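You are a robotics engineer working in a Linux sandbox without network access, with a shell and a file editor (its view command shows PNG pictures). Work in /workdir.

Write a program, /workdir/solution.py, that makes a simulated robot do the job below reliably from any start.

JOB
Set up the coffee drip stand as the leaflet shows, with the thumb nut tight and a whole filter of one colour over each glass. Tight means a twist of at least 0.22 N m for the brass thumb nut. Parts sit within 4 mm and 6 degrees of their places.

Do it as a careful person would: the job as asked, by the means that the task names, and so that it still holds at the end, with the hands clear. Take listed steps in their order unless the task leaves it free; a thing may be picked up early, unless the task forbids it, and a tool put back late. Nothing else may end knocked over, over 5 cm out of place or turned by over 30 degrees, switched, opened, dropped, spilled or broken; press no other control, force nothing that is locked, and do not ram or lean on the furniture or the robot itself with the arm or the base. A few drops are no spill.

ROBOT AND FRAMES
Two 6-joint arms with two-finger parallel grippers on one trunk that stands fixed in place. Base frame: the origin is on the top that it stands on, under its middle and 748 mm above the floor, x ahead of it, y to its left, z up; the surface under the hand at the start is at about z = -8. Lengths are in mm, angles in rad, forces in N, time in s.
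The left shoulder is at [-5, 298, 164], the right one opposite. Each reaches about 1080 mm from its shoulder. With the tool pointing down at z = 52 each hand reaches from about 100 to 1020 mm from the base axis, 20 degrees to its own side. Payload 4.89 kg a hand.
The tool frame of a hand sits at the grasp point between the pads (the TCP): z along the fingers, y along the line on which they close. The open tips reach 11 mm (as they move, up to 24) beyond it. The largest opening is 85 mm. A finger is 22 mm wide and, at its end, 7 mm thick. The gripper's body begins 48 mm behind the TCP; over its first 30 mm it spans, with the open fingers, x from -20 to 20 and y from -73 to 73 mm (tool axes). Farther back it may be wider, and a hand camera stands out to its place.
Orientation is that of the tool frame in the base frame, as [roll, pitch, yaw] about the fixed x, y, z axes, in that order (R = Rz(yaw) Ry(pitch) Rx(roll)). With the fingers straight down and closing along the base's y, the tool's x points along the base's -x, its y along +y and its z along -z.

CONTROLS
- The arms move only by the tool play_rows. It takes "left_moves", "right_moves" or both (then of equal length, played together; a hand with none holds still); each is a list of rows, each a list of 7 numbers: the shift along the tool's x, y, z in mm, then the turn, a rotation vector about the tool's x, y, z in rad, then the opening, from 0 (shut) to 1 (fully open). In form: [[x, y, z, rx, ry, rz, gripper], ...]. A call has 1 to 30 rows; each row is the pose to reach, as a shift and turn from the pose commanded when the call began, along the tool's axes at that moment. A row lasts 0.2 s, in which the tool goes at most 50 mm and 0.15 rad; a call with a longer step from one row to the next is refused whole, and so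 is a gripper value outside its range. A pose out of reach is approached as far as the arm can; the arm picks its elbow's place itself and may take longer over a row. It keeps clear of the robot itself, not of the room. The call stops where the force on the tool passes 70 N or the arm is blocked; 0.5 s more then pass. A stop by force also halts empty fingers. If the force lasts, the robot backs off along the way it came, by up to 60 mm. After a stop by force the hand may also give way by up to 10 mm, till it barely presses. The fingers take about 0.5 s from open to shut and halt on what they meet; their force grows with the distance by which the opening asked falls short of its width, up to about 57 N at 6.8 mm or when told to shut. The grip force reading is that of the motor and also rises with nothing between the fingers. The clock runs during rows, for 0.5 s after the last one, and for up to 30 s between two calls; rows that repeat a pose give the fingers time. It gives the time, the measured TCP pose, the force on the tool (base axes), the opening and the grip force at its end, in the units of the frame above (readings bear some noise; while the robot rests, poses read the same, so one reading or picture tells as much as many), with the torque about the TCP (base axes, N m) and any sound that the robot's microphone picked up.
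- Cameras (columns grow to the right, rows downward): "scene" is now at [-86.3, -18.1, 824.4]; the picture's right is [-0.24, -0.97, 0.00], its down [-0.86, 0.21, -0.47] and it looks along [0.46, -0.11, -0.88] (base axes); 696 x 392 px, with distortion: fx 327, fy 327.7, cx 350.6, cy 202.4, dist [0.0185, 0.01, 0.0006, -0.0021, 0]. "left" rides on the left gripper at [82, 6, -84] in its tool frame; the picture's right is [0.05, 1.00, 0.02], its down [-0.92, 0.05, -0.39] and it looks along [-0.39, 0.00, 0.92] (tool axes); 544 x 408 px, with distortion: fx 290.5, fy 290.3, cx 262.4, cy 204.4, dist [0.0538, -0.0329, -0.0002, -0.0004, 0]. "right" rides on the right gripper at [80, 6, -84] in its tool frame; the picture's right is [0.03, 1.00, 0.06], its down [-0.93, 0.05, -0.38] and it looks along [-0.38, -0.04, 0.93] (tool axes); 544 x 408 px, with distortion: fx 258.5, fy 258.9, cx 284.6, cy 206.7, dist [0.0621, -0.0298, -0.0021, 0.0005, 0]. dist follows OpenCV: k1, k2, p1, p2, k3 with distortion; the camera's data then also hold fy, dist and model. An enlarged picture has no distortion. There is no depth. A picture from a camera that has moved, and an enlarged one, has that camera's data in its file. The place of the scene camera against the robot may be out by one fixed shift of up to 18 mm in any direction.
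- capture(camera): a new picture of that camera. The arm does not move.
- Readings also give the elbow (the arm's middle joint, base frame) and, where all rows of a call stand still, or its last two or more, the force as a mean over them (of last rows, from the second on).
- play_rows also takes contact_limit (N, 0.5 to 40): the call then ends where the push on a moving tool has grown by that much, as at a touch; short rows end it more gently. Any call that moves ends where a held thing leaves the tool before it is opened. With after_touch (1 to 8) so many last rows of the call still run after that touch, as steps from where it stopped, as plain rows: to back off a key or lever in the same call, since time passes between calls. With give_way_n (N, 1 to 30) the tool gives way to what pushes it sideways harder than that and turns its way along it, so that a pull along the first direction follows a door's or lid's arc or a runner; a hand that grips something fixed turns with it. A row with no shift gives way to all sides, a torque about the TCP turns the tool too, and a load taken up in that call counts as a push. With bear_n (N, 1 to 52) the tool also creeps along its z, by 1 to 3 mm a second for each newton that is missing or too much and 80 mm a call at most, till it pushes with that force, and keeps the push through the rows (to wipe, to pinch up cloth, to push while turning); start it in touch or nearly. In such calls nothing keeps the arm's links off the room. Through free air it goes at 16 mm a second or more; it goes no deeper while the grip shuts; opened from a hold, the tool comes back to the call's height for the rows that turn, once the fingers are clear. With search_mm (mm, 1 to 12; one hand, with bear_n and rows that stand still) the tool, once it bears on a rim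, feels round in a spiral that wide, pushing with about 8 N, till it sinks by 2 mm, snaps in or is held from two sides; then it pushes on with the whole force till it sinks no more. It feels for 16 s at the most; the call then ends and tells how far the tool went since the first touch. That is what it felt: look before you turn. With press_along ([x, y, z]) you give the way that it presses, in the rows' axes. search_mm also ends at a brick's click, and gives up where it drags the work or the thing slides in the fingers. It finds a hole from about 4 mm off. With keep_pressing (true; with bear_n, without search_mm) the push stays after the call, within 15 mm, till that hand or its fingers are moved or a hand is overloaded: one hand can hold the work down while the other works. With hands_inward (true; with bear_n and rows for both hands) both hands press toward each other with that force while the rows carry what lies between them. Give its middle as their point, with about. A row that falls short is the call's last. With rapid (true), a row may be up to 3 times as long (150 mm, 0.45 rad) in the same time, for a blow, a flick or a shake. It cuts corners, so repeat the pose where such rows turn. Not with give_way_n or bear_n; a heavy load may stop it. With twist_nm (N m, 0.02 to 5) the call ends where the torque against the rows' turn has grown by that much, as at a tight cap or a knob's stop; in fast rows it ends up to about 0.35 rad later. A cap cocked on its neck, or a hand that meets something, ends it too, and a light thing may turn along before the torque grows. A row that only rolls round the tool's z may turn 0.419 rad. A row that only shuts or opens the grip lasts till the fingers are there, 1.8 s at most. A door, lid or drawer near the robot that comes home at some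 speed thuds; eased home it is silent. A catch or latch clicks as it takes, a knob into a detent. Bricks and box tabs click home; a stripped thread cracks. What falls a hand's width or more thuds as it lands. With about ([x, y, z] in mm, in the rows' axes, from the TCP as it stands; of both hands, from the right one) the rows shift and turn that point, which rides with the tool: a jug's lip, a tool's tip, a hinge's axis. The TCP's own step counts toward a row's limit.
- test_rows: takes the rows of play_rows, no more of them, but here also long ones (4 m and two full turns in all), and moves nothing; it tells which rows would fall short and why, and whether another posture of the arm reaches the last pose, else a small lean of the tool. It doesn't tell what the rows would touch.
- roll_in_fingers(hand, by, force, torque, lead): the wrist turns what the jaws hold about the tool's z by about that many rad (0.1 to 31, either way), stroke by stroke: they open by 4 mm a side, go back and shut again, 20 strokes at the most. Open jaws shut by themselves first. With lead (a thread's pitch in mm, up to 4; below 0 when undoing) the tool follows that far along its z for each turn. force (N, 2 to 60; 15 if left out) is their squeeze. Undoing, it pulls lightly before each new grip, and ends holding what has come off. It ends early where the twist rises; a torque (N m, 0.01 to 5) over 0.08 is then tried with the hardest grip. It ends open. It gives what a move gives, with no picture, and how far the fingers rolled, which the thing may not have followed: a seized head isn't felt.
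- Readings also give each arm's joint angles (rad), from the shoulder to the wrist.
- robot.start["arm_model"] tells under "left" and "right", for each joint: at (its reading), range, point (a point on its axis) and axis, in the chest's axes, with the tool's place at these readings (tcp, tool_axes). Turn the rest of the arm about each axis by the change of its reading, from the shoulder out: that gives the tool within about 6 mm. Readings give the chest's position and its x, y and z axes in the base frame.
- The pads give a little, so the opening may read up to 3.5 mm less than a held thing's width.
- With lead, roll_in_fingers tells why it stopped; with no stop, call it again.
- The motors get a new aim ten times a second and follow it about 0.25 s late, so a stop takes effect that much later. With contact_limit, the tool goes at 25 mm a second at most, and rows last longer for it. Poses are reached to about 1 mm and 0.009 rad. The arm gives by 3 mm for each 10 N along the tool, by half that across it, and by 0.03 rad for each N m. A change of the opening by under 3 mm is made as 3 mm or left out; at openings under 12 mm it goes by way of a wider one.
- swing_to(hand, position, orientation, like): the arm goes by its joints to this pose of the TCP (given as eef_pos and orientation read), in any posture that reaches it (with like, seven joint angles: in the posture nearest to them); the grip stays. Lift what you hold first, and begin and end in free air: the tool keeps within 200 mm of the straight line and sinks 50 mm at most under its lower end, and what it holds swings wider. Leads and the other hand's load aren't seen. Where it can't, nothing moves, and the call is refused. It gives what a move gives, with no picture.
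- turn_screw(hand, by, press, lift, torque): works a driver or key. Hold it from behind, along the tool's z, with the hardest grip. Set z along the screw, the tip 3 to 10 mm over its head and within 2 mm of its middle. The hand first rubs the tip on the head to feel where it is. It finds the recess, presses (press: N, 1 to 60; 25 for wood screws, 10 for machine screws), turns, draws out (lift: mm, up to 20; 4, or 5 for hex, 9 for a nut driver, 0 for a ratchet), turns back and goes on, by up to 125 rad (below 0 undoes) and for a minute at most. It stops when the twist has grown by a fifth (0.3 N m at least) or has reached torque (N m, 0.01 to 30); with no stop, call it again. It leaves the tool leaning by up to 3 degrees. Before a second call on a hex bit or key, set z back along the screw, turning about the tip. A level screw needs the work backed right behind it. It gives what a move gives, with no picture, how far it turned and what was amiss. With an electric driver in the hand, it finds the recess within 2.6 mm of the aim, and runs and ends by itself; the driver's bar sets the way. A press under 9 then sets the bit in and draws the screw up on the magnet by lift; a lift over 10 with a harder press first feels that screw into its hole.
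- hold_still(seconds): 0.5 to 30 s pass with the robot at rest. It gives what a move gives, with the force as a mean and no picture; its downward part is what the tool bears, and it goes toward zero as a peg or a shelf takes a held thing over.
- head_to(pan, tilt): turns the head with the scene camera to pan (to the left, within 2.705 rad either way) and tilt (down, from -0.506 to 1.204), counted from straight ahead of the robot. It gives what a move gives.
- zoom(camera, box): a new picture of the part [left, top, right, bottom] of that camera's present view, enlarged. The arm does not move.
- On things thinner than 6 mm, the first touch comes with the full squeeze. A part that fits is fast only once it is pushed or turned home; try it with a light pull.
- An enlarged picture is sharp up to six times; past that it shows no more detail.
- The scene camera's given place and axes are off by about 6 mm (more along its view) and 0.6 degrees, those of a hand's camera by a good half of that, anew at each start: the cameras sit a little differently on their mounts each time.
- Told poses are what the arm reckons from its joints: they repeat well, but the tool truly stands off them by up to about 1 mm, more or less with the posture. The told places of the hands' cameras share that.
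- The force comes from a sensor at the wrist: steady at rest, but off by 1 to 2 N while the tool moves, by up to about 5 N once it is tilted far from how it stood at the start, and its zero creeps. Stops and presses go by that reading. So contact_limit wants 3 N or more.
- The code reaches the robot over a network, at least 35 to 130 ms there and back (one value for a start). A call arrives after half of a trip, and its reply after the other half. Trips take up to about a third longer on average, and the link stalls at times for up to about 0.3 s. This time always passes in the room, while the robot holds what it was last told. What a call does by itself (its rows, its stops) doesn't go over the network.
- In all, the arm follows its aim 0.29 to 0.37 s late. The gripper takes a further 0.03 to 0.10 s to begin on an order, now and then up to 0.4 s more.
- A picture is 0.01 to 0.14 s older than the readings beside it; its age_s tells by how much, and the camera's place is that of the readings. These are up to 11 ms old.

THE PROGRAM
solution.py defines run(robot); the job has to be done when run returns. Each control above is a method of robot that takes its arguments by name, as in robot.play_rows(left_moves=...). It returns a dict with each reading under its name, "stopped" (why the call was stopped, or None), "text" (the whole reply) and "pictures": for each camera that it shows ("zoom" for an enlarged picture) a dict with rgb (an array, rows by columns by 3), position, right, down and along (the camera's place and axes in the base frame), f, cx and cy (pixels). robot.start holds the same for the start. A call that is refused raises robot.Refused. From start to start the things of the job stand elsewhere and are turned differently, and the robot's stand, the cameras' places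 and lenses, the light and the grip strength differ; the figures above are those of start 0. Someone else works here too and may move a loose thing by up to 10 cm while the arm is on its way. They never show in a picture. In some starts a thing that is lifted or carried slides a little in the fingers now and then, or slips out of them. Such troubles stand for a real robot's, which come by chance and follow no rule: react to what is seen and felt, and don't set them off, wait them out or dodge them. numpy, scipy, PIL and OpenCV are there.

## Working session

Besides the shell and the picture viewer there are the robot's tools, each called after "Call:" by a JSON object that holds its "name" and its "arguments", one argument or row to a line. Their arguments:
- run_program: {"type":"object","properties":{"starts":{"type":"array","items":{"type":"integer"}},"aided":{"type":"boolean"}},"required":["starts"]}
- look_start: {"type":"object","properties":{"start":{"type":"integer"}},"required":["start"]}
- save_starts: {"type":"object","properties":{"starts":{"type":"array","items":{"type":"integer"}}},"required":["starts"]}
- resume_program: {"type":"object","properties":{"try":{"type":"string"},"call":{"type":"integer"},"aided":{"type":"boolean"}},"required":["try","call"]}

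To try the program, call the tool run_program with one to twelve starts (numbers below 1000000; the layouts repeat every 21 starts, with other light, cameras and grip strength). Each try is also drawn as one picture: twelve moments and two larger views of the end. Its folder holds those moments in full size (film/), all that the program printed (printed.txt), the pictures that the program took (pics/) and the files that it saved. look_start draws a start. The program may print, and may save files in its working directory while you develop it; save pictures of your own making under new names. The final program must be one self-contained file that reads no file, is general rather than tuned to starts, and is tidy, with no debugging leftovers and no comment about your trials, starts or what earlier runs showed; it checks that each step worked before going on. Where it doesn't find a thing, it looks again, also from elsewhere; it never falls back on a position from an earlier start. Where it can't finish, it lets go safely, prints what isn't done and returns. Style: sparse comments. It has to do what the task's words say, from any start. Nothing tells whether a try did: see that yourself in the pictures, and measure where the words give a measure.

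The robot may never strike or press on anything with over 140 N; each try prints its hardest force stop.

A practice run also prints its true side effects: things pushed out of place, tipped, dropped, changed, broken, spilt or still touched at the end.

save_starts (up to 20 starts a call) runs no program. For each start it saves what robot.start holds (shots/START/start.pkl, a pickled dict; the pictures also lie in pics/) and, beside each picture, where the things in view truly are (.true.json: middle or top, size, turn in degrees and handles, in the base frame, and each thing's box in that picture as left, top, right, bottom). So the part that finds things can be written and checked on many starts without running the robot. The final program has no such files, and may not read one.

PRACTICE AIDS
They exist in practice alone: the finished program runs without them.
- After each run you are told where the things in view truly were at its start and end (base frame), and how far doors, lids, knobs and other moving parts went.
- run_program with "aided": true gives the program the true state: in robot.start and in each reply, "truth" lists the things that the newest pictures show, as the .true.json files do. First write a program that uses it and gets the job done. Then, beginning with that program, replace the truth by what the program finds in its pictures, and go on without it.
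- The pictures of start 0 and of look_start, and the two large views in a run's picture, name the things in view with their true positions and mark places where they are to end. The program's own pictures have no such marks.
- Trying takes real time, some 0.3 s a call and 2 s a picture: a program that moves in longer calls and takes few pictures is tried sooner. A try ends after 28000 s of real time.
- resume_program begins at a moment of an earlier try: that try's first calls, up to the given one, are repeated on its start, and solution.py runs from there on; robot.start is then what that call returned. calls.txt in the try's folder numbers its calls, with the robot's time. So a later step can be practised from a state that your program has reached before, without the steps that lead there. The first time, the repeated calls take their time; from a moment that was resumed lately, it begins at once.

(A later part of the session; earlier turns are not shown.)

View /workdir/m.png

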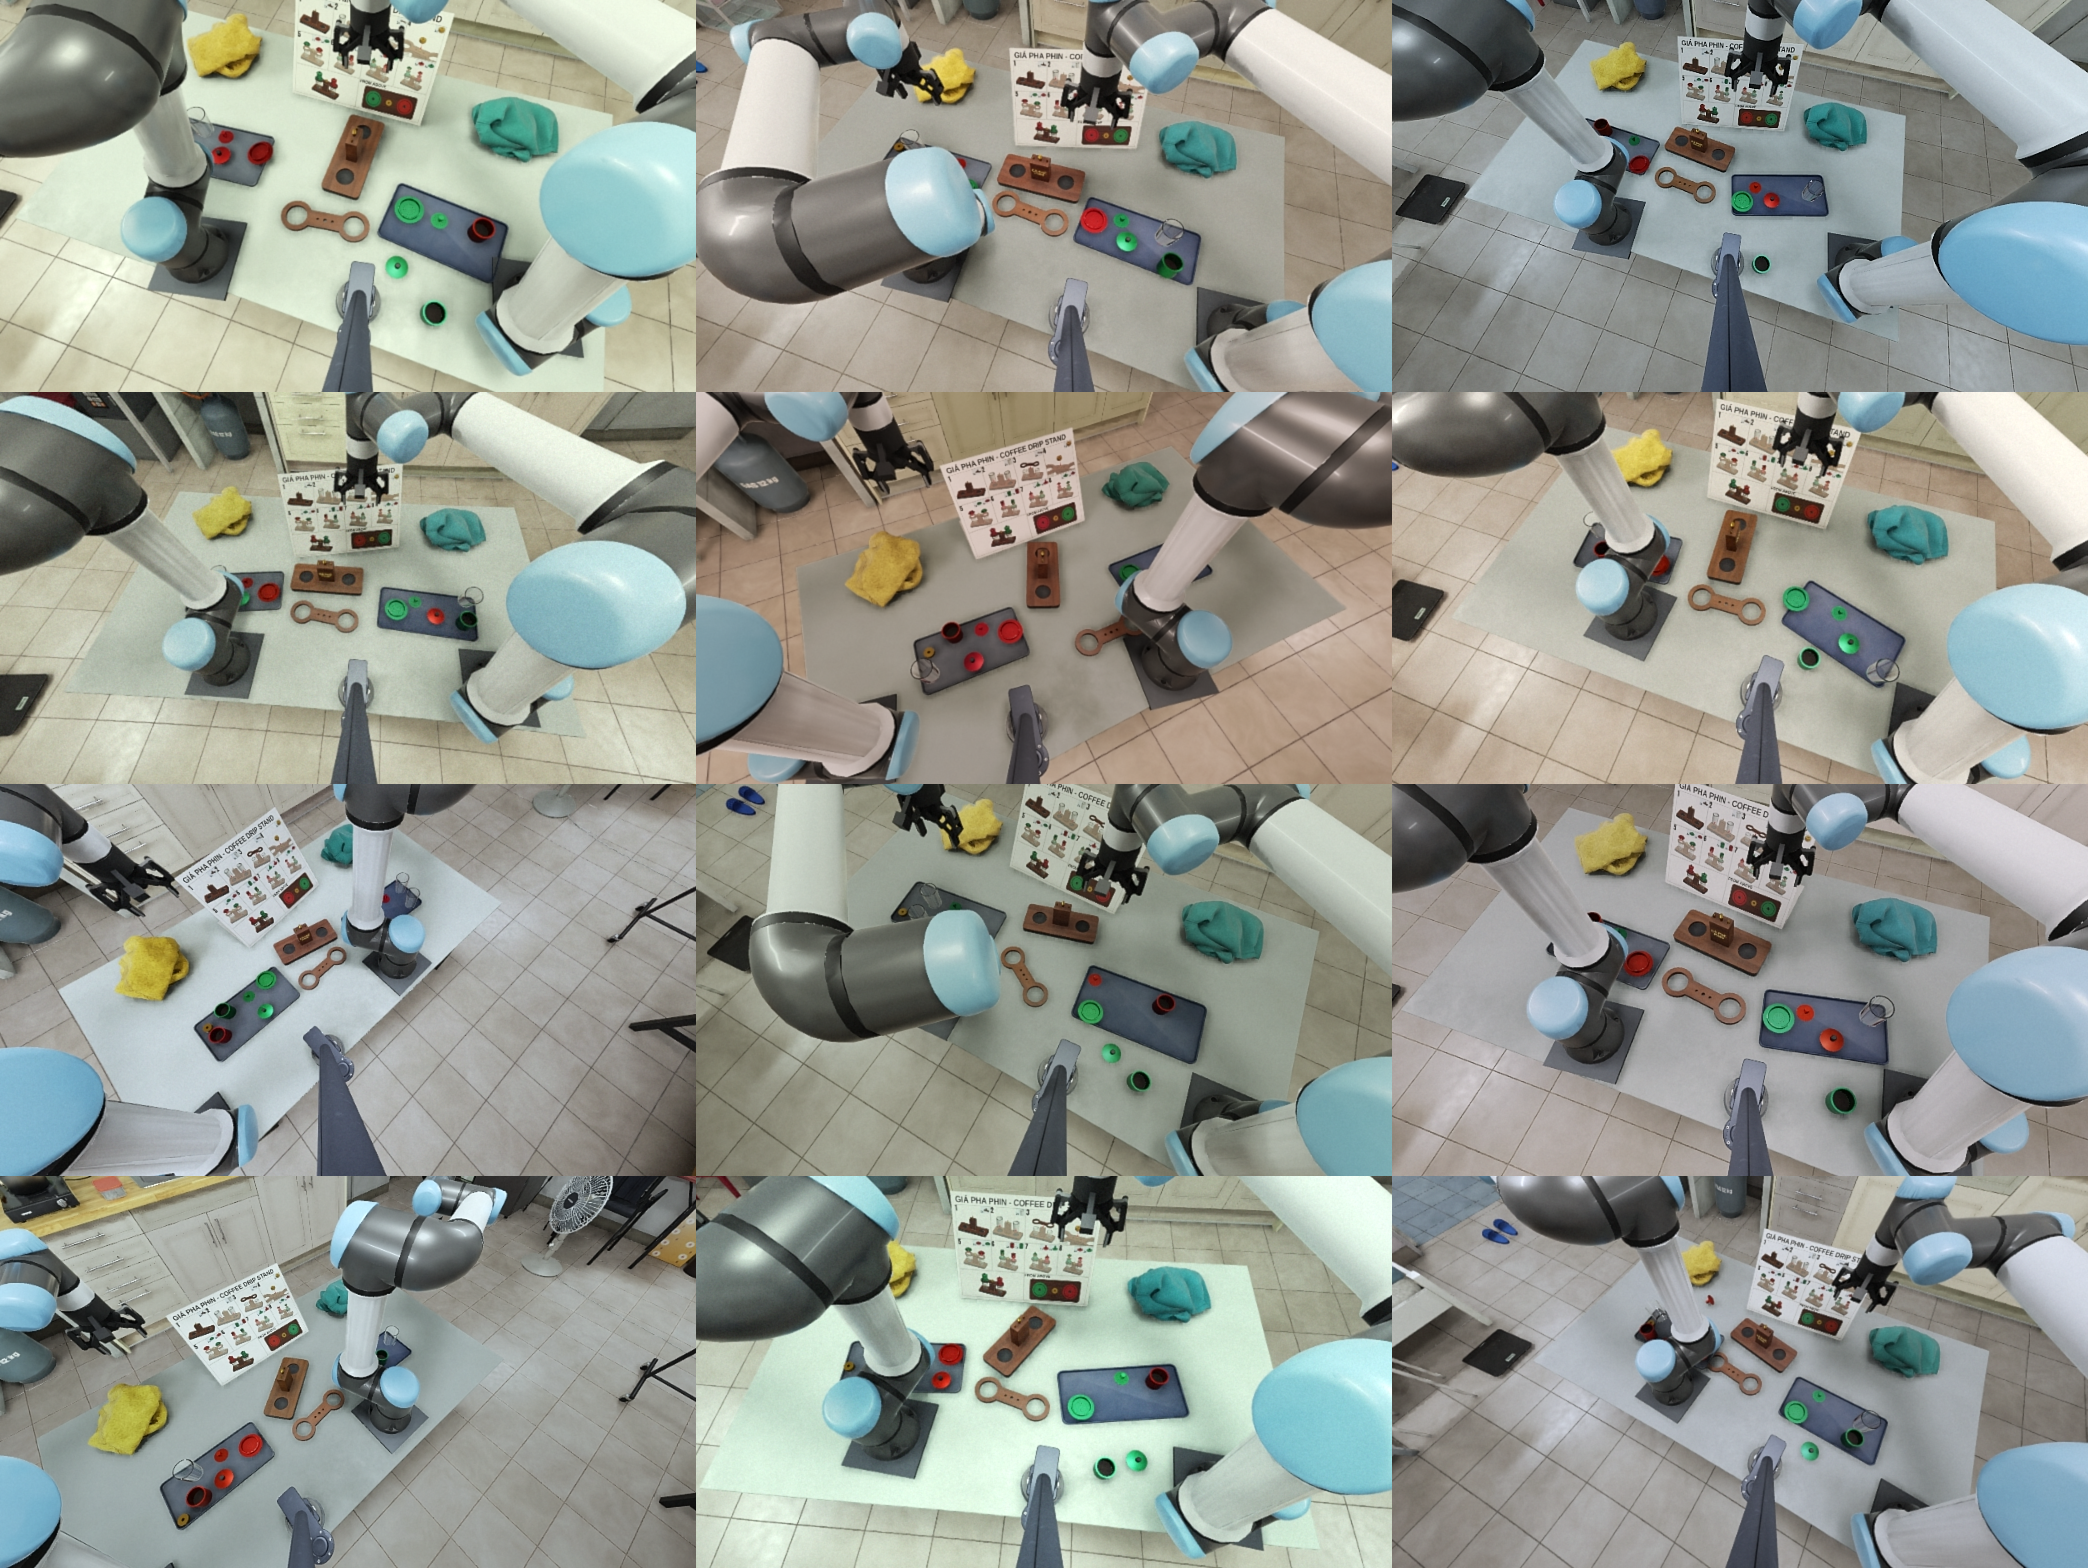

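Call:
{"name": "save_starts", "arguments": {
  "starts": [20,21,22,23,24,25,26,27,28,29,30,31,32,33,34,35,36,37,38,39]
}}

```text
shots/20: start.pkl, pics/000_scene.true.json, pics/000_right.true.json, pics/000_left.true.json
shots/21: start.pkl, pics/000_scene.true.json, pics/000_right.true.json, pics/000_left.true.json
shots/22: start.pkl, pics/000_scene.true.json, pics/000_right.true.json, pics/000_left.true.json
shots/23: start.pkl, pics/000_scene.true.json, pics/000_right.true.json, pics/000_left.true.json
shots/24: start.pkl, pics/000_scene.true.json, pics/000_right.true.json, pics/000_left.true.json
shots/25: start.pkl, pics/000_scene.true.json, pics/000_right.true.json, pics/000_left.true.json
shots/26: start.pkl, pics/000_scene.true.json, pics/000_right.true.json, pics/000_left.true.json
shots/27: start.pkl, pics/000_scene.true.json, pics/000_right.true.json, pics/000_left.true.json
shots/28: start.pkl, pics/000_scene.true.json, pics/000_right.true.json, pics/000_left.true.json
shots/29: start.pkl, pics/000_scene.true.json, pics/000_right.true.json, pics/000_left.true.json
shots/30: start.pkl, pics/000_scene.true.json, pics/000_right.true.json, pics/000_left.true.json
shots/31: start.pkl, pics/000_scene.true.json, pics/000_right.true.json, pics/000_left.true.json
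shots/32: start.pkl, pics/000_scene.true.json, pics/000_right.true.json, pics/000_left.true.json
shots/33: start.pkl, pics/000_scene.true.json, pics/000_right.true.json, pics/000_left.true.json
shots/34: start.pkl, pics/000_scene.true.json, pics/000_right.true.json, pics/000_left.true.json
shots/35: start.pkl, pics/000_scene.true.json, pics/000_right.true.json, pics/000_left.true.json
shots/36: start.pkl, pics/000_scene.true.json, pics/000_right.true.json, pics/000_left.true.json
shots/37: start.pkl, pics/000_scene.true.json, pics/000_right.true.json, pics/000_left.true.json
shots/38: start.pkl, pics/000_scene.true.json, pics/000_right.true.json, pics/000_left.true.json
shots/39: start.pkl, pics/000_scene.true.json, pics/000_right.true.json, pics/000_left.true.json
```

```bash
cd /workdir; cat > tab.py <<'E'
import json,pickle,collections,sys,os
def things(s):
    seen={}
    for c in ['scene','left','right']:
        for t in json.load(open(f'shots/{s}/pics/000_{c}.true.json'))['things']:
            seen[(t['name'],tuple(t['centre']))]=t
    return list(seen.values())
if __name__=='__main__':
  for s in [0,21,13,34]:
    print(s)
    for t in things(s): print('  ',t['name'],t['centre'],t.get('size'),t.get('yaw'),t.get('tilt'))
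  for s in sorted(map(int,os.listdir('shots'))):
    print(s,s%21,[(t['name'],t['tilt']) for t in things(s) if (t.get('tilt') or 0)>2])
E
python3 tab.py
```

```text
0
   phin stand base [446.0, -154.0, 65.0] [278.0, 118.0, 146.0] 97.0 0
   filter bridge [234.0, -168.0, -1.0] [257.0, 90.0, 13.0] 5.0 0
   green phin saucer [340.0, -410.0, 6.0] [84.0, 84.0, 19.0] -168.0 1
   green phin chamber [306.0, -593.0, 23.0] [55.0, 55.0, 54.0] 66.0 0
   green phin press [423.0, -604.0, 11.0] [48.0, 48.0, 29.0] 12.0 0
   green phin lid [269.0, -466.0, 11.0] [61.0, 61.0, 30.0] -96.0 0
   tasting glass [361.0, -537.0, 37.0] [62.0, 62.0, 81.0] 62.0 0
   red phin saucer [271.0, 55.0, 6.0] [84.0, 84.0, 19.0] -168.0 0
   red phin chamber [303.0, 224.0, 23.0] [55.0, 55.0, 54.0] -124.0 0
   red phin press [332.0, 137.0, 11.0] [48.0, 48.0, 29.0] 25.0 0
   red phin lid [226.0, 139.0, 11.0] [61.0, 61.0, 30.0] 67.0 0
   tasting glass [200.0, 223.0, 37.0] [62.0, 62.0, 81.0] -42.0 0
   brass thumb nut [242.0, 265.0, 5.0] [32.0, 32.0, 17.0] -167.0 0
   drip stand leaflet [627.0, -90.0, 125.0] [420.0, 193.0, 265.0] -84.0 0
   yellow t-shirt [596.0, 345.0, 39.0] None None None
21
   phin stand base [446.0, -154.0, 65.0] [278.0, 118.0, 146.0] 97.0 0
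   filter bridge [234.0, -168.0, -1.0] [257.0, 90.0, 13.0] 5.0 0
   green phin saucer [339.0, -410.0, 6.0] [84.0, 84.0, 19.0] -168.0 1
   green phin chamber [306.0, -593.0, 23.0] [55.0, 55.0, 54.0] 66.0 0
   green phin press [423.0, -604.0, 11.0] [48.0, 48.0, 29.0] 12.0 0
   tasting glass [361.0, -537.0, 37.0] [62.0, 62.0, 81.0] 62.0 0
   red phin saucer [271.0, 55.0, 6.0] [84.0, 84.0, 19.0] -168.0 0
   red phin chamber [303.0, 224.0, 23.0] [55.0, 55.0, 54.0] -124.0 0
   red phin press [332.0, 137.0, 11.0] [48.0, 48.0, 29.0] 25.0 0
   red phin lid [226.0, 139.0, 11.0] [61.0, 61.0, 30.0] 67.0 0
   tasting glass [200.0, 223.0, 37.0] [62.0, 62.0, 81.0] -42.0 0
   brass thumb nut [242.0, 265.0, 5.0] [32.0, 32.0, 17.0] -167.0 0
   drip stand leaflet [627.0, -90.0, 125.0] [420.0, 193.0, 265.0] -84.0 0
   slate parts tray [264.0, 155.0, -2.0] [310.0, 180.0, 12.0] -72.0 0
   yellow t-shirt [596.0, 345.0, 39.0] None None None
13
   phin stand base [392.0, 225.0, 64.0] [268.0, 113.0, 140.0] -99.0 0
   filter bridge [224.0, 261.0, 0.0] [247.0, 86.0, 12.0] -95.0 0
   green phin saucer [209.0, -12.0, 7.0] [80.0, 80.0, 19.0] 171.0 1
   green phin chamber [216.0, -201.0, 23.0] [53.0, 53.0, 51.0] -89.0 0
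   green phin press [308.0, -57.0, 11.0] [46.0, 46.0, 28.0] 20.0 0
   green phin lid [115.0, -107.0, 8.0] [59.0, 59.0, 29.0] 147.0 0
   tasting glass [284.0, 673.0, 29.0] [60.0, 60.0, 77.0] -164.0 81
   red phin chamber [188.0, 636.0, 26.0] [53.0, 53.0, 51.0] -20.0 2
   red phin press [462.0, 539.0, 7.0] [46.0, 46.0, 28.0] -163.0 123
   tasting glass [285.0, -217.0, 36.0] [60.0, 60.0, 77.0] -92.0 0
   brass thumb nut [233.0, 670.0, 7.0] [31.0, 31.0, 16.0] -177.0 2
   drip stand leaflet [642.0, 184.0, 126.0] [420.0, 193.0, 265.0] -82.0 0
   yellow t-shirt [593.0, 701.0, 40.0] None None None
   navy parts tray [259.0, -124.0, -1.0] [337.0, 173.0, 11.0] -89.0 0
   teal shorts [640.0, -233.0, 27.0] None None None
34
   phin stand base [392.0, 225.0, 64.0] [268.0, 113.0, 140.0] -99.0 0
   filter bridge [224.0, 261.0, 0.0] [247.0, 86.0, 12.0] -95.0 0
   green phin saucer [209.0, -12.0, 7.0] [80.0, 80.0, 19.0] 171.0 1
   green phin chamber [216.0, -201.0, 23.0] [53.0, 53.0, 51.0] -89.0 0
   green phin press [308.0, -57.0, 11.0] [46.0, 46.0, 28.0] 20.0 0
   green phin lid [115.0, -107.0, 8.0] [59.0, 59.0, 29.0] 147.0 0
   tasting glass [281.0, 602.0, 40.0] [60.0, 60.0, 77.0] -87.0 2
   red phin chamber [188.0, 635.0, 26.0] [53.0, 53.0, 51.0] -20.0 2
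   red phin press [511.0, 520.0, 8.0] [46.0, 46.0, 28.0] -62.0 0
   red phin lid [183.0, 561.0, 18.0] [59.0, 59.0, 29.0] -5.0 3
   tasting glass [285.0, -217.0, 36.0] [60.0, 60.0, 77.0] -92.0 0
   brass thumb nut [233.0, 672.0, 7.0] [31.0, 31.0, 16.0] -177.0 2
   drip stand leaflet [642.0, 184.0, 126.0] [420.0, 193.0, 265.0] -82.0 0
   navy parts tray [259.0, -124.0, -1.0] [337.0, 173.0, 11.0] -89.0 0
   yellow t-shirt [593.0, 701.0, 40.0] None None None
0 0 []
1 1 [('red phin saucer', 4), ('green phin press', 5)]
2 2 [('red phin saucer', 11)]
3 3 [('green phin chamber', 10)]
4 4 [('red phin saucer', 4)]
5 5 [('tasting glass', 13)]
6 6 [('red phin saucer', 3)]
7 7 []
8 8 [('red phin lid', 3)]
9 9 []
10 10 []
11 11 []
12 12 []
13 13 [('tasting glass', 81), ('red phin press', 123)]
14 14 []
15 15 []
16 16 [('green phin saucer', 15)]
17 17 []
18 18 [('green phin saucer', 4), ('red phin saucer', 13), ('brass thumb nut', 10)]
19 19 [('green phin saucer', 12), ('brass thumb nut', 8)]
20 20 [('red phin saucer', 12), ('red phin lid', 3)]
21 0 []
22 1 [('red phin saucer', 4), ('green phin press', 5)]
23 2 [('red phin saucer', 11)]
24 3 [('green phin chamber', 10)]
25 4 [('red phin saucer', 4)]
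26 5 [('tasting glass', 12)]
27 6 [('red phin saucer', 3), ('green phin saucer', 23)]
28 7 []
29 8 [('red phin lid', 3)]
30 9 []
31 10 []
32 11 []
33 12 []
34 13 [('red phin lid', 3)]
35 14 []
36 15 []
37 16 [('green phin saucer', 15)]
38 17 []
39 18 [('green phin saucer', 4), ('red phin saucer', 9), ('brass thumb nut', 10)]
```

```bash
mkdir -p /workdir/dev; cd /workdir/dev; cat > lib0.py <<'E'
import pickle, time
import cv2
import numpy as np
from scipy.spatial.transform import Rotation as Rot

def down(yaw, tilt=0.0):
    """yaw: heading in which the hand camera looks. tilt>0 lifts the fingers toward that heading."""
    return Rot.from_euler('z', yaw).as_matrix() @ np.diag([-1., 1, -1]) @ Rot.from_euler('y', -tilt).as_matrix()

class Bot:
    def __init__(s, robot):
        s.r = robot; s.last = robot.start; s.grip = {'left':1.0,'right':1.0}; s.n=0
        s.truth={}
        s.note(robot.start)
    def note(s, rep):
        if 'left_eef_pos' in rep: s.last = rep
        for t in rep.get('truth') or []:
            k=t['name']
            if k=='tasting glass':
                for kk in ('glass0','glass1'):
                    if kk not in s.truth or np.linalg.norm(np.subtract(s.truth[kk]['centre'],t['centre']))<30: k=kk;break
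            s.truth[k]=t
        return rep
    def pose(s, h):
        return np.array(s.last[h+'_eef_pos']), Rot.from_euler('xyz', s.last[h+'_orientation']).as_matrix()
    def move(s, h, p=None, R=None, grip=None, step=45, turn=0.14, **kw):
        if grip is not None: s.grip[h]=grip
        for _ in range(5):
            p0,R0 = s.pose(h)
            if p is None: p=p0
            if R is None: R=R0
            d = R0.T@(np.array(p)-p0); w = Rot.from_matrix(R0.T@R).as_rotvec()
            n = int(max(1,np.ceil(np.linalg.norm(d)/step),np.ceil(np.linalg.norm(w)/turn)))
            rows=[[*map(float,d*i/n),*map(float,w*i/n),s.grip[h]] for i in range(1,min(n,30)+1)]
            rep=s.note(s.r.play_rows(**{h+'_moves':rows},**kw))
            if rep['stopped']: print('stopped',rep['stopped'])
            if n<=30 or rep['stopped']: return rep
    def save(s,name,pic):
        pickle.dump(dict(pic=pic,truth=s.truth,last={k:v for k,v in s.last.items() if k!='pictures'}),open(name+'.pkl','wb'))
        cv2.imwrite(name+'.png',pic['rgb'][...,::-1])
    def cap(s,c,name=None):
        rep=s.note(s.r.capture(camera=c)); pic=rep['pictures'][c]
        if name: s.save(name,pic)
        return pic
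    def zoom(s,c,box,name=None):
        rep=s.note(s.r.zoom(camera=c,box=[int(x) for x in box])); pic=rep['pictures']['zoom']
        if name: s.save(name,pic)
        return pic

def project(pic,P):
    P=np.asarray(P,float)-pic['position']
    z=P@pic['along']; x=P@pic['right']/z; y=P@pic['down']/z
    if pic.get('dist') is not None:
        k1,k2,p1,p2,k3=pic['dist']; r=x*x+y*y; g=1+r*(k1+r*(k2+r*k3))
        x,y=x*g+2*p1*x*y+p2*(r+2*x*x), y*g+p1*(r+2*y*y)+2*p2*x*y
    return np.stack([pic['cx']+pic['f']*x,pic['cy']+pic.get('fy',pic['f'])*y],-1)
E
cat > ex1.py <<'E'

def run(robot):
    b=Bot(robot)
    print(robot.start.keys()); print(robot.start['truth'])
    t0=time.time()
    rep=b.move('left',[450,300,330],down(0))
    print(rep['text'],rep['pictures'].keys(),time.time()-t0)
    rep=robot.capture(camera='scene'); print(rep.keys(),rep['text'])
    pic=rep['pictures']['scene']
    z=b.zoom('scene',b.truth['drip stand leaflet']['box'],'leaf')
    print({k:(v if k!='rgb' else v.shape) for k,v in z.items()})
    x0,y0,x1,y1=b.truth['drip stand leaflet']['box']
    for i in range(2):
        for j in range(2):
            w=(x1-x0)/2;h=(y1-y0)/2
            b.zoom('scene',[x0+i*w-5,y0+j*h-5,x0+i*w+w+5,y0+j*h+h+5],f'leaf{i}{j}')
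    z=b.zoom('scene',b.truth['phin stand base']['box'],'base_s')
    print({k:(v if k!='rgb' else v.shape) for k,v in z.items()})
    def look(name,tag,yaw,tilt,dist,rad,dz=0):
        c=np.array(b.truth[name]['centre'])+[0,0,dz]
        R=down(yaw,tilt)
        cam=np.array([82,6,-84.]); al=np.array([-.2,0,.98])
        b.move('left',c-R@(cam+al*dist),R)
        pic=b.cap('left',tag+'_w')
        u=project(pic,c); r=pic['f']*rad/dist
        z=b.zoom('left',[u[0]-r,u[1]-r,u[0]+r,u[1]+r],tag)
        print(tag,{k:(v if k!='rgb' else v.shape) for k,v in z.items()},time.time()-t0)
    for n,tag in [('red phin saucer','sau'),('red phin chamber','cha'),('red phin press','pre'),('red phin lid','lid'),('brass thumb nut','nut'),('glass1','gla')]:
        look(n,tag,-0.5,0.1,230,50)
    look('phin stand base','base',-0.3,0.2,380,150)
    look('phin stand base','post',-0.3,0.5,220,50,55)
    look('filter bridge','bri',-0.8,-0.2,400,150)
E
cat lib0.py ex1.py > ../solution.py
```

```text
(no output)
```

Call:
{"name": "run_program", "arguments": {
  "starts": [0],
  "aided": true
}}

```text
start 0: the program crashed; ended at 3 s after 2 calls; force stops 0; side effects: none; picture: runs/004_start0/film.png
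truly, at the start (base frame, mm): phin stand base middle [446.0, -154.0, 65.0], turned 97.0 degrees; filter bridge middle [234.0, -168.0, -1.0], turned 5.0 degrees; green phin saucer middle [340.0, -410.0, 6.0], turned -168.0 degrees; green phin chamber middle [306.0, -593.0, 23.0], turned 66.0 degrees; green phin press middle [423.0, -604.0, 11.0], turned 12.0 degrees; green phin lid middle [269.0, -466.0, 11.0], turned -96.0 degrees; tasting glass middle [361.0, -537.0, 37.0], turned 62.0 degrees; red phin saucer middle [271.0, 55.0, 6.0], turned -168.0 degrees; red phin chamber middle [303.0, 224.0, 23.0], turned -124.0 degrees; red phin press middle [332.0, 137.0, 11.0], turned 25.0 degrees; red phin lid middle [226.0, 139.0, 11.0], turned 67.0 degrees; tasting glass middle [200.0, 223.0, 37.0], turned -42.0 degrees; brass thumb nut middle [242.0, 265.0, 5.0], turned -167.0 degrees; drip stand leaflet middle [627.0, -90.0, 125.0], turned -84.0 degrees; yellow t-shirt middle [596.0, 345.0, 39.0], its own corners (two of the hem, then the upper outer ends) [[673.0, 304.0, -6.0], [641.0, 362.0, -7.0], [566.0, 454.0, -7.0], [672.0, 386.0, -7.0]], the middle of its top edge [596.0, 401.0, 64.0], 12% lying open
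truly, at the end (base frame, mm): phin stand base middle [446.0, -154.0, 65.0], turned 97.0 degrees; filter bridge middle [234.0, -168.0, -1.0], turned 5.0 degrees; green phin saucer middle [340.0, -410.0, 6.0], turned -168.0 degrees; green phin chamber middle [306.0, -593.0, 23.0], turned 66.0 degrees; green phin press middle [423.0, -604.0, 11.0], turned 12.0 degrees; green phin lid middle [269.0, -466.0, 11.0], turned -96.0 degrees; tasting glass middle [361.0, -537.0, 37.0], turned 62.0 degrees; red phin saucer middle [271.0, 55.0, 6.0], turned -168.0 degrees; red phin chamber middle [303.0, 224.0, 23.0], turned -124.0 degrees; red phin press middle [332.0, 137.0, 11.0], turned 25.0 degrees; red phin lid middle [226.0, 139.0, 11.0], turned 67.0 degrees; tasting glass middle [200.0, 223.0, 37.0], turned -42.0 degrees; brass thumb nut middle [242.0, 265.0, 5.0], turned -167.0 degrees; yellow t-shirt middle [596.0, 345.0, 39.0], its own corners (two of the hem, then the upper outer ends) [[673.0, 304.0, -6.0], [641.0, 362.0, -7.0], [566.0, 454.0, -7.0], [672.0, 386.0, -7.0]], the middle of its top edge [596.0, 401.0, 64.0], 12% lying open; slate parts tray middle [264.0, 155.0, -2.0], turned -72.0 degrees
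: 'red phin chamber', 'centre': [303.0, 224.0, 23.0], 'size': [55.0, 55.0, 54.0], 'yaw': -124.0, 'tilt': 0, 'foot_top_z': [-4.0, 50.0]}, {'name': 'red phin press', 'centre': [332.0, 137.0, 11.0], 'size': [48.0, 48.0, 29.0], 'yaw': 25.0, 'tilt': 0, 'foot_top_z': [-4.0, 25.0]}, {'name': 'red phin lid', 'centre': [226.0, 139.0, 11.0], 'size': [61.0, 61.0, 30.0], 'yaw': 67.0, 'tilt': 0, 'foot_top_z': [-4.0, 26.0]}, {'name': 'tasting glass', 'centre': [200.0, 223.0, 37.0], 'size': [62.0, 62.0, 81.0], 'yaw': -42.0, 'tilt': 0, 'foot_top_z': [-4.0, 77.0]}, {'name': 'brass thumb nut', 'centre': [242.0, 265.0, 5.0], 'size': [32.0, 32.0, 17.0], 'yaw': -167.0, 'tilt': 0, 'foot_top_z': [-4.0, 13.0]}, {'name': 'drip stand leaflet', 'centre': [627.0, -90.0, 125.0], 'size': [420.0, 193.0, 265.0], 'yaw': -84.0, 'tilt': 0, 'foot_top_z': [-8.0, 258.0]}, {'name': 'yellow t-shirt', 'centre': [596.0, 345.0, 39.0], 'corners': [[556.0, 241.0, 18.0], [712.0, 283.0, 6.0], [607.0, 459.0, 1.0], [473.0, 370.0, -3.0]], 'top_z': 112.0, 'own_corners': [[673.0, 304.0, -6.0], [641.0, 362.0, -7.0], [566.0, 454.0, -7.0], [672.0, 386.0, -7.0]], 'lies_open': 0.12, 'neck': [596.0, 401.0, 64.0]}]
t: 2.3
left_eef_pos: [449.7, 300.0, 329.6]
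left_orientation: [-3.138, 0.002, -3.141]
left_force: [1.0, 0.0, 0.1]
left_wrist_torque: [0.02, 0.13, 0.0]
left_finger_gap: 85.2
left_finger_force: 0.0
left_joint angles: [-0.038, -0.257, 0.0, 1.836, 1.581, 1.567, -0.038]
left_elbow: [-47.0, 409.1, 575.1]
right_eef_pos: [230.3, -917.9, 339.4]
right_orientation: [3.142, 0.0, -3.14]
right_force: [0.0, 0.1, 0.3]
right_wrist_torque: [-0.03, 0.0, 0.0]
right_finger_gap: 85.2
right_finger_force: 0.2
right_joint angles: [-1.499, 0.04, 0.0, 1.55, 1.59, 1.571, -1.499]
right_elbow: [68.1, -435.8, 589.1]
left joints allow a turn about the tool's z of: [2.967, -2.967]
chest position: [-0.2, -0.1, 164.1]
chest axes: [[1.0, 0.0001, 0.0], [-0.0001, 1.0, 0.0], [0.0, 0.0, 1.0]]
head pan, tilt: [-0.241, 1.079] dict_keys([]) 1.961930513381958
dict_keys(['stopped', 'text', 'taken', 'truth', 'pictures']) taken
Traceback (most recent call last):
  File "solution.py", line 66, in run
    z=b.zoom('scene',b.truth['drip stand leaflet']['box'],'leaf')
                     ~~~~~~~~~~~~~~~~~~~~~~~~~~~~~^^^^^^^
KeyError: 'box'
```

```bash
cd /workdir/dev; python3 - <<'E'
s=open('ex1.py').read()
s=s.replace("    print(robot.start.keys()); print(robot.start['truth'])\n","")
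s=s.replace("    print(rep['text'],rep['pictures'].keys(),time.time()-t0)\n","")
s=s.replace("b.truth['drip stand leaflet']['box']","[224, 33, 388, 173]").replace("b.truth['phin stand base']['box']","[302, 142, 399, 202]")
s=s.replace("print(tag,{k:(v if k!='rgb' else v.shape) for k,v in z.items()},time.time()-t0)","print(tag,z['rgb'].shape,z['f'],time.time()-t0)")
open('ex1.py','w').write(s)
E
cat lib0.py ex1.py > ../solution.py
```

```text
(no output)
```

Call:
{"name": "run_program", "arguments": {
  "starts": [0],
  "aided": true
}}

```text
start 0: the program ran to its end; ended at 21 s after 35 calls; force stops 0; side effects: none; picture: runs/005_start0/film.png
truly, at the start (base frame, mm): phin stand base middle [446.0, -154.0, 65.0], turned 97.0 degrees; filter bridge middle [234.0, -168.0, -1.0], turned 5.0 degrees; green phin saucer middle [340.0, -410.0, 6.0], turned -168.0 degrees; green phin chamber middle [306.0, -593.0, 23.0], turned 66.0 degrees; green phin press middle [423.0, -604.0, 11.0], turned 12.0 degrees; green phin lid middle [269.0, -466.0, 11.0], turned -96.0 degrees; tasting glass middle [361.0, -537.0, 37.0], turned 62.0 degrees; red phin saucer middle [271.0, 55.0, 6.0], turned -168.0 degrees; red phin chamber middle [303.0, 224.0, 23.0], turned -124.0 degrees; red phin press middle [332.0, 137.0, 11.0], turned 25.0 degrees; red phin lid middle [226.0, 139.0, 11.0], turned 67.0 degrees; tasting glass middle [200.0, 223.0, 37.0], turned -42.0 degrees; brass thumb nut middle [242.0, 265.0, 5.0], turned -167.0 degrees; drip stand leaflet middle [627.0, -90.0, 125.0], turned -84.0 degrees; yellow t-shirt middle [596.0, 345.0, 39.0], its own corners (two of the hem, then the upper outer ends) [[673.0, 304.0, -6.0], [641.0, 362.0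, -7.0], [566.0, 454.0, -7.0], [672.0, 386.0, -7.0]], the middle of its top edge [596.0, 401.0, 64.0], 12% lying open
truly, at the end (base frame, mm): phin stand base middle [446.0, -154.0, 65.0], turned 97.0 degrees; filter bridge middle [234.0, -168.0, -1.0], turned 5.0 degrees; green phin saucer middle [340.0, -410.0, 6.0], turned -168.0 degrees; green phin chamber middle [306.0, -593.0, 23.0], turned 66.0 degrees; green phin press middle [423.0, -604.0, 11.0], turned 12.0 degrees; green phin lid middle [269.0, -466.0, 11.0], turned -96.0 degrees; tasting glass middle [361.0, -537.0, 37.0], turned 62.0 degrees; red phin saucer middle [271.0, 55.0, 6.0], turned -168.0 degrees; red phin chamber middle [303.0, 224.0, 23.0], turned -124.0 degrees; red phin press middle [332.0, 137.0, 11.0], turned 25.0 degrees; red phin lid middle [226.0, 139.0, 11.0], turned 67.0 degrees; tasting glass middle [200.0, 223.0, 37.0], turned -42.0 degrees; brass thumb nut middle [242.0, 265.0, 5.0], turned -167.0 degrees; drip stand leaflet middle [627.0, -90.0, 125.0], turned -84.0 degrees; navy parts tray middle [338.0, -531.0, -2.0], turned -72.0 degrees
dict_keys(['stopped', 'text', 'taken', 'truth', 'pictures']) taken
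{'position': array([-86.4, -18.1, 824.4]), 'right': array([-0.2376, -0.9714,  0.    ]), 'down': array([-0.856 ,  0.2094, -0.4726]), 'along': array([ 0.4591, -0.1123, -0.8813]), 'f': 916.0, 'cx': 471.9, 'cy': 471.3, 'age_s': 0.032, 'rgb': (390, 696, 3)}
{'position': array([-86.3, -18.1, 824.4]), 'right': array([-0.2377, -0.9713,  0.    ]), 'down': array([-0.856 ,  0.2095, -0.4726]), 'along': array([ 0.4591, -0.1123, -0.8813]), 'f': 2126.8, 'cx': 348.1, 'cy': 392.1, 'age_s': 0.033, 'rgb': (390, 696, 3)}
sau (410, 544, 3) 944.0 8.723967790603638
cha (410, 544, 3) 951.5 11.30111575126648
pre (410, 544, 3) 951.5 13.44431757926941
lid (410, 544, 3) 951.5 15.615427017211914
nut (410, 544, 3) 951.5 17.90691614151001
gla (410, 544, 3) 944.0 20.074631452560425
base (410, 544, 3) 523.2 23.344491958618164
post (410, 544, 3) 908.9 25.996001482009888
bri (410, 544, 3) 551.8 28.753002882003784
```

```bash
cd /workdir; ls runs/005_start0; cat > dev/mont.py <<'E'
import cv2,numpy as np,sys
def mont(ims,cols,out='/workdir/m.png',scale=1,labels=None):
    ims=[cv2.imread(i) if isinstance(i,str) else i for i in ims]
    ims=[np.ascontiguousarray(cv2.cvtColor(i,cv2.COLOR_GRAY2BGR) if i.ndim==2 else i) for i in ims]
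    if scale!=1: ims=[cv2.resize(i,None,fx=scale,fy=scale,interpolation=cv2.INTER_AREA if scale<1 else cv2.INTER_CUBIC) for i in ims]
    h=max(i.shape[0] for i in ims);w=max(i.shape[1] for i in ims)
    rows=(len(ims)+cols-1)//cols
    M=np.zeros((rows*h,cols*w,3),np.uint8)
    for k,i in enumerate(ims):
        y,x=k//cols*h,k%cols*w
        M[y:y+i.shape[0],x:x+i.shape[1]]=i
        if labels:
            cv2.putText(M,str(labels[k]),(x+3,y+13),0,0.42,(0,0,0),3); cv2.putText(M,str(labels[k]),(x+3,y+13),0,0.42,(0,255,255),1)
    cv2.imwrite(out,M)
if __name__=='__main__':
    mont(sys.argv[3:],int(sys.argv[1]),scale=float(sys.argv[2]))
E
cd runs/005_start0; python3 ../../dev/mont.py 2 1 leaf00.png leaf10.png leaf01.png leaf11.png; cp ../../m.png ../../m1.png; python3 ../../dev/mont.py 3 1 sau.png cha.png pre.png lid.png nut.png gla.png base.png post.png bri.png
```

```text
base.pkl
base.png
base_s.pkl
base_s.png
base_w.pkl
base_w.png
bri.pkl
bri.png
bri_w.pkl
bri_w.png
calls.txt
cha.pkl
cha.png
cha_w.pkl
cha_w.png
film
film.png
gla.pkl
gla.png
gla_w.pkl
gla_w.png
leaf.pkl
leaf.png
leaf00.pkl
leaf00.png
leaf01.pkl
leaf01.png
leaf10.pkl
leaf10.png
leaf11.pkl
leaf11.png
lid.pkl
lid.png
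lid_w.pkl
lid_w.png
nut.pkl
nut.png
nut_w.pkl
nut_w.png
pics
post.pkl
post.png
post_w.pkl
post_w.png
pre.pkl
pre.png
pre_w.pkl
pre_w.png
printed.txt
sau.pkl
sau.png
sau_w.pkl
sau_w.png
solution.py
```

View /workdir/m1.png

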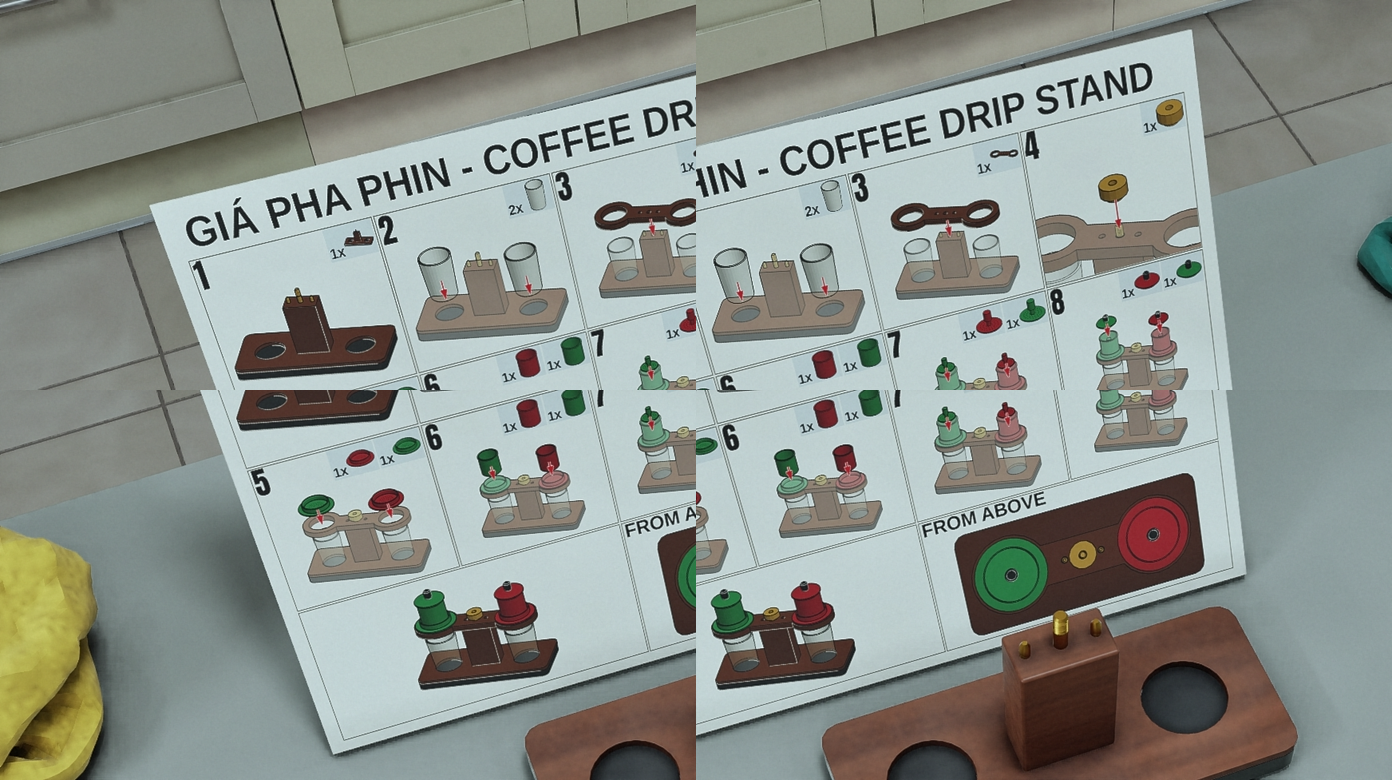

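View /workdir/m.png

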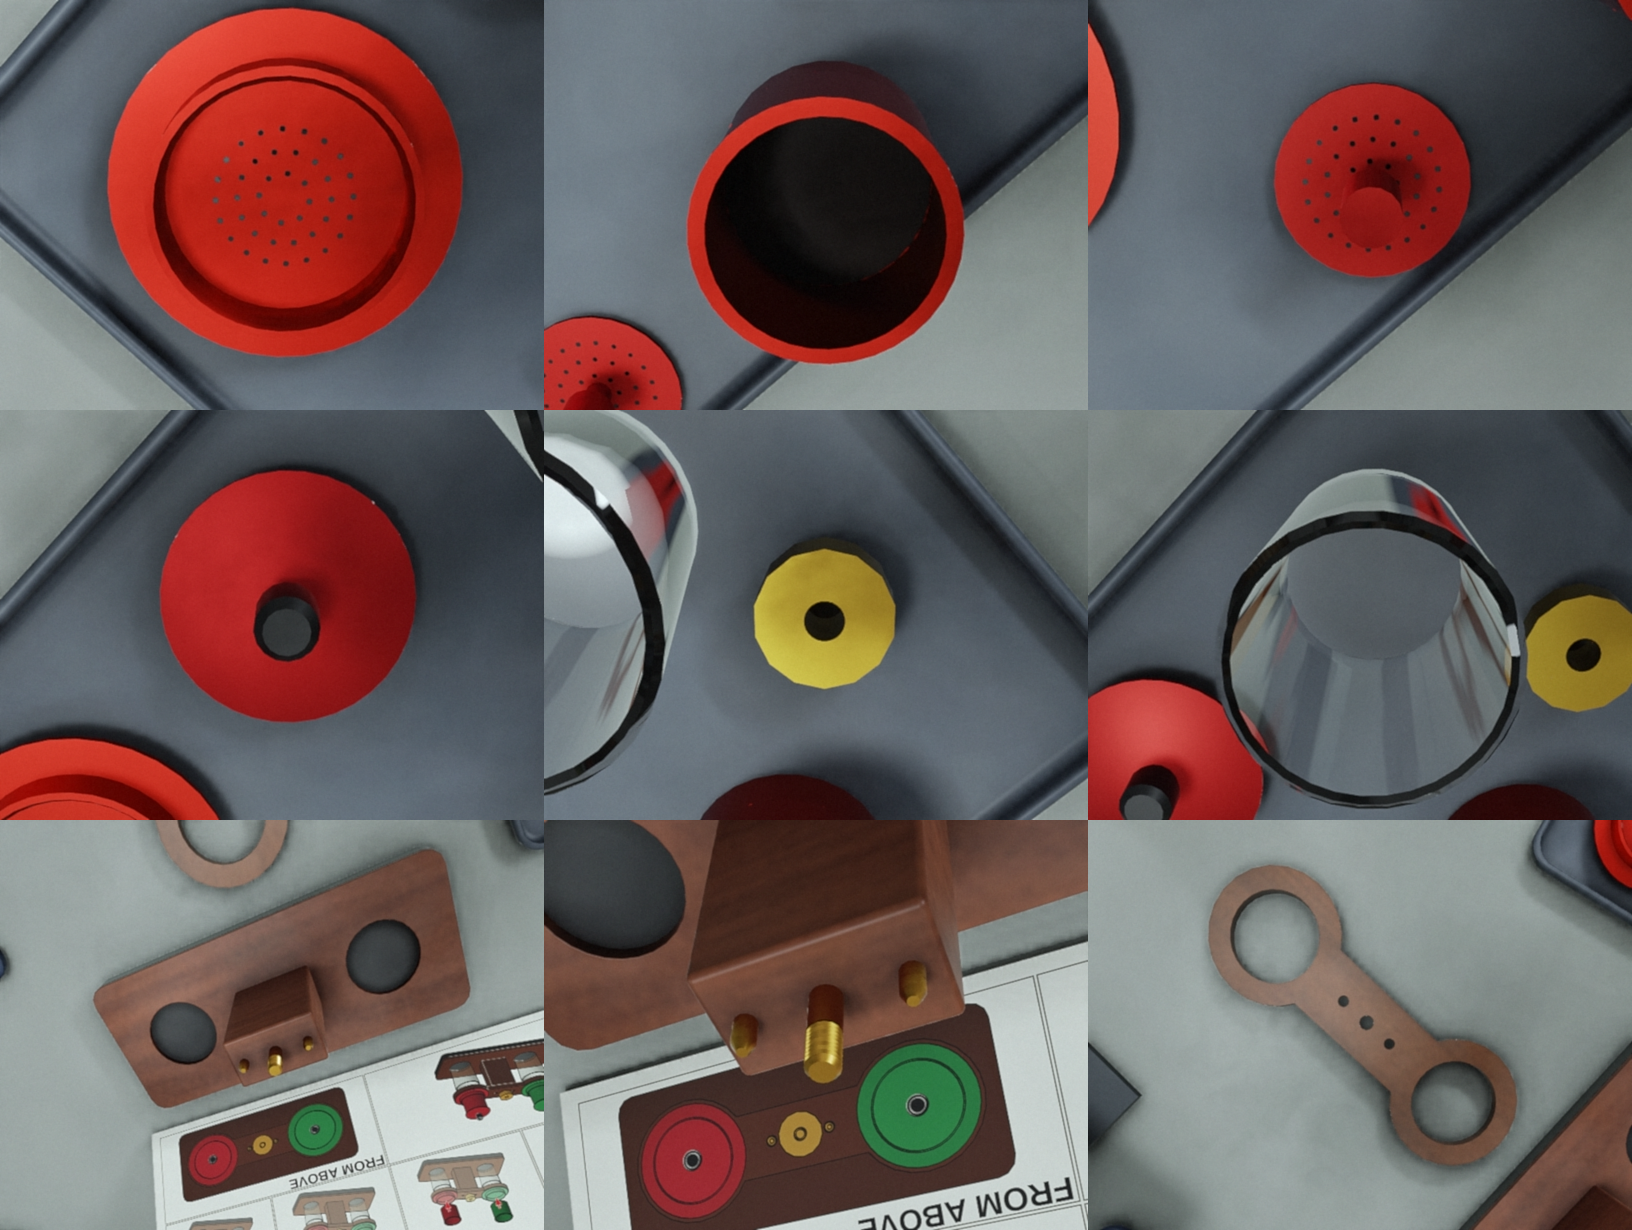

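View /workdir/runs/005_start0/film.png

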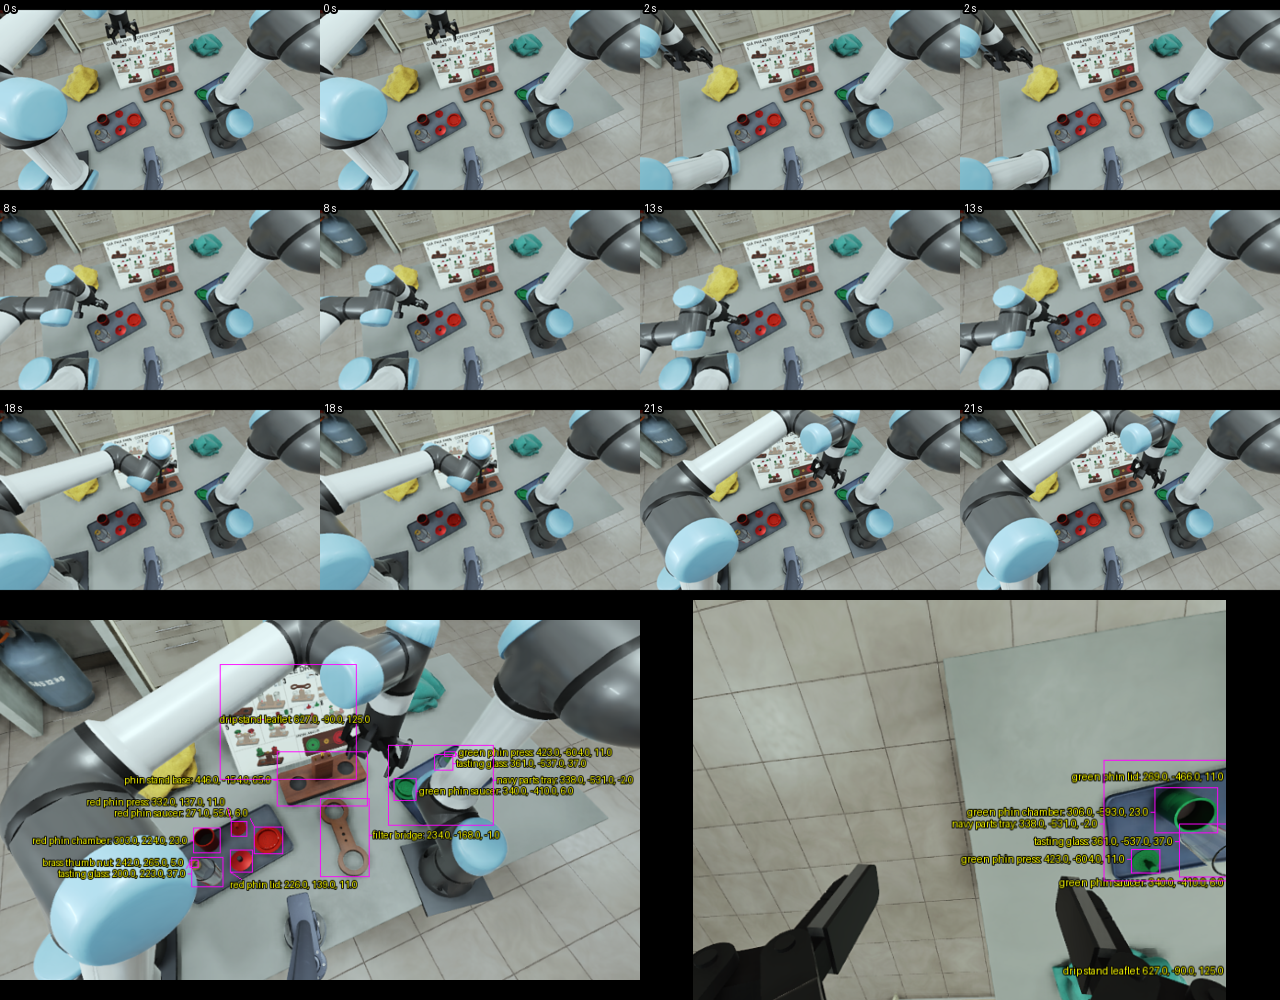

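```bash
cd /workdir/runs/005_start0; ls film pics | head -40; head -8 calls.txt | cut -c1-200; python3 -c "
import cv2,glob
for f in sorted(glob.glob('film/*'))[-4:]: print(f,cv2.imread(f).shape if f.endswith('g') else '')"
```

```text
film:
00_0s.png
01_0s.png
02_2s.png
03_2s.png
04_8s.png
05_8s.png
06_13s.png
07_13s.png
08_18s.png
09_18s.png
10_21s.png
11_21s.png

pics:
000_left.json
000_left.png
000_right.json
000_right.png
000_scene.json
000_scene.png
002_scene.json
002_scene.png
003_zoom.json
003_zoom.png
004_zoom.json
004_zoom.png
005_zoom.json
005_zoom.png
006_zoom.json
006_zoom.png
007_zoom.json
007_zoom.png
008_zoom.json
008_zoom.png
010_left.json
010_left.png
011_zoom.json
011_zoom.png
014_left.json
1 2.3 s play_rows
2 2.5 s capture
3 2.6 s zoom
4 2.7 s zoom
5 2.9 s zoom
6 3.0 s zoom
7 3.2 s zoom
8 3.3 s zoom
film/08_18s.png (400, 640, 3)
film/09_18s.png (400, 640, 3)
film/10_21s.png (400, 640, 3)
film/11_21s.png (400, 640, 3)
```

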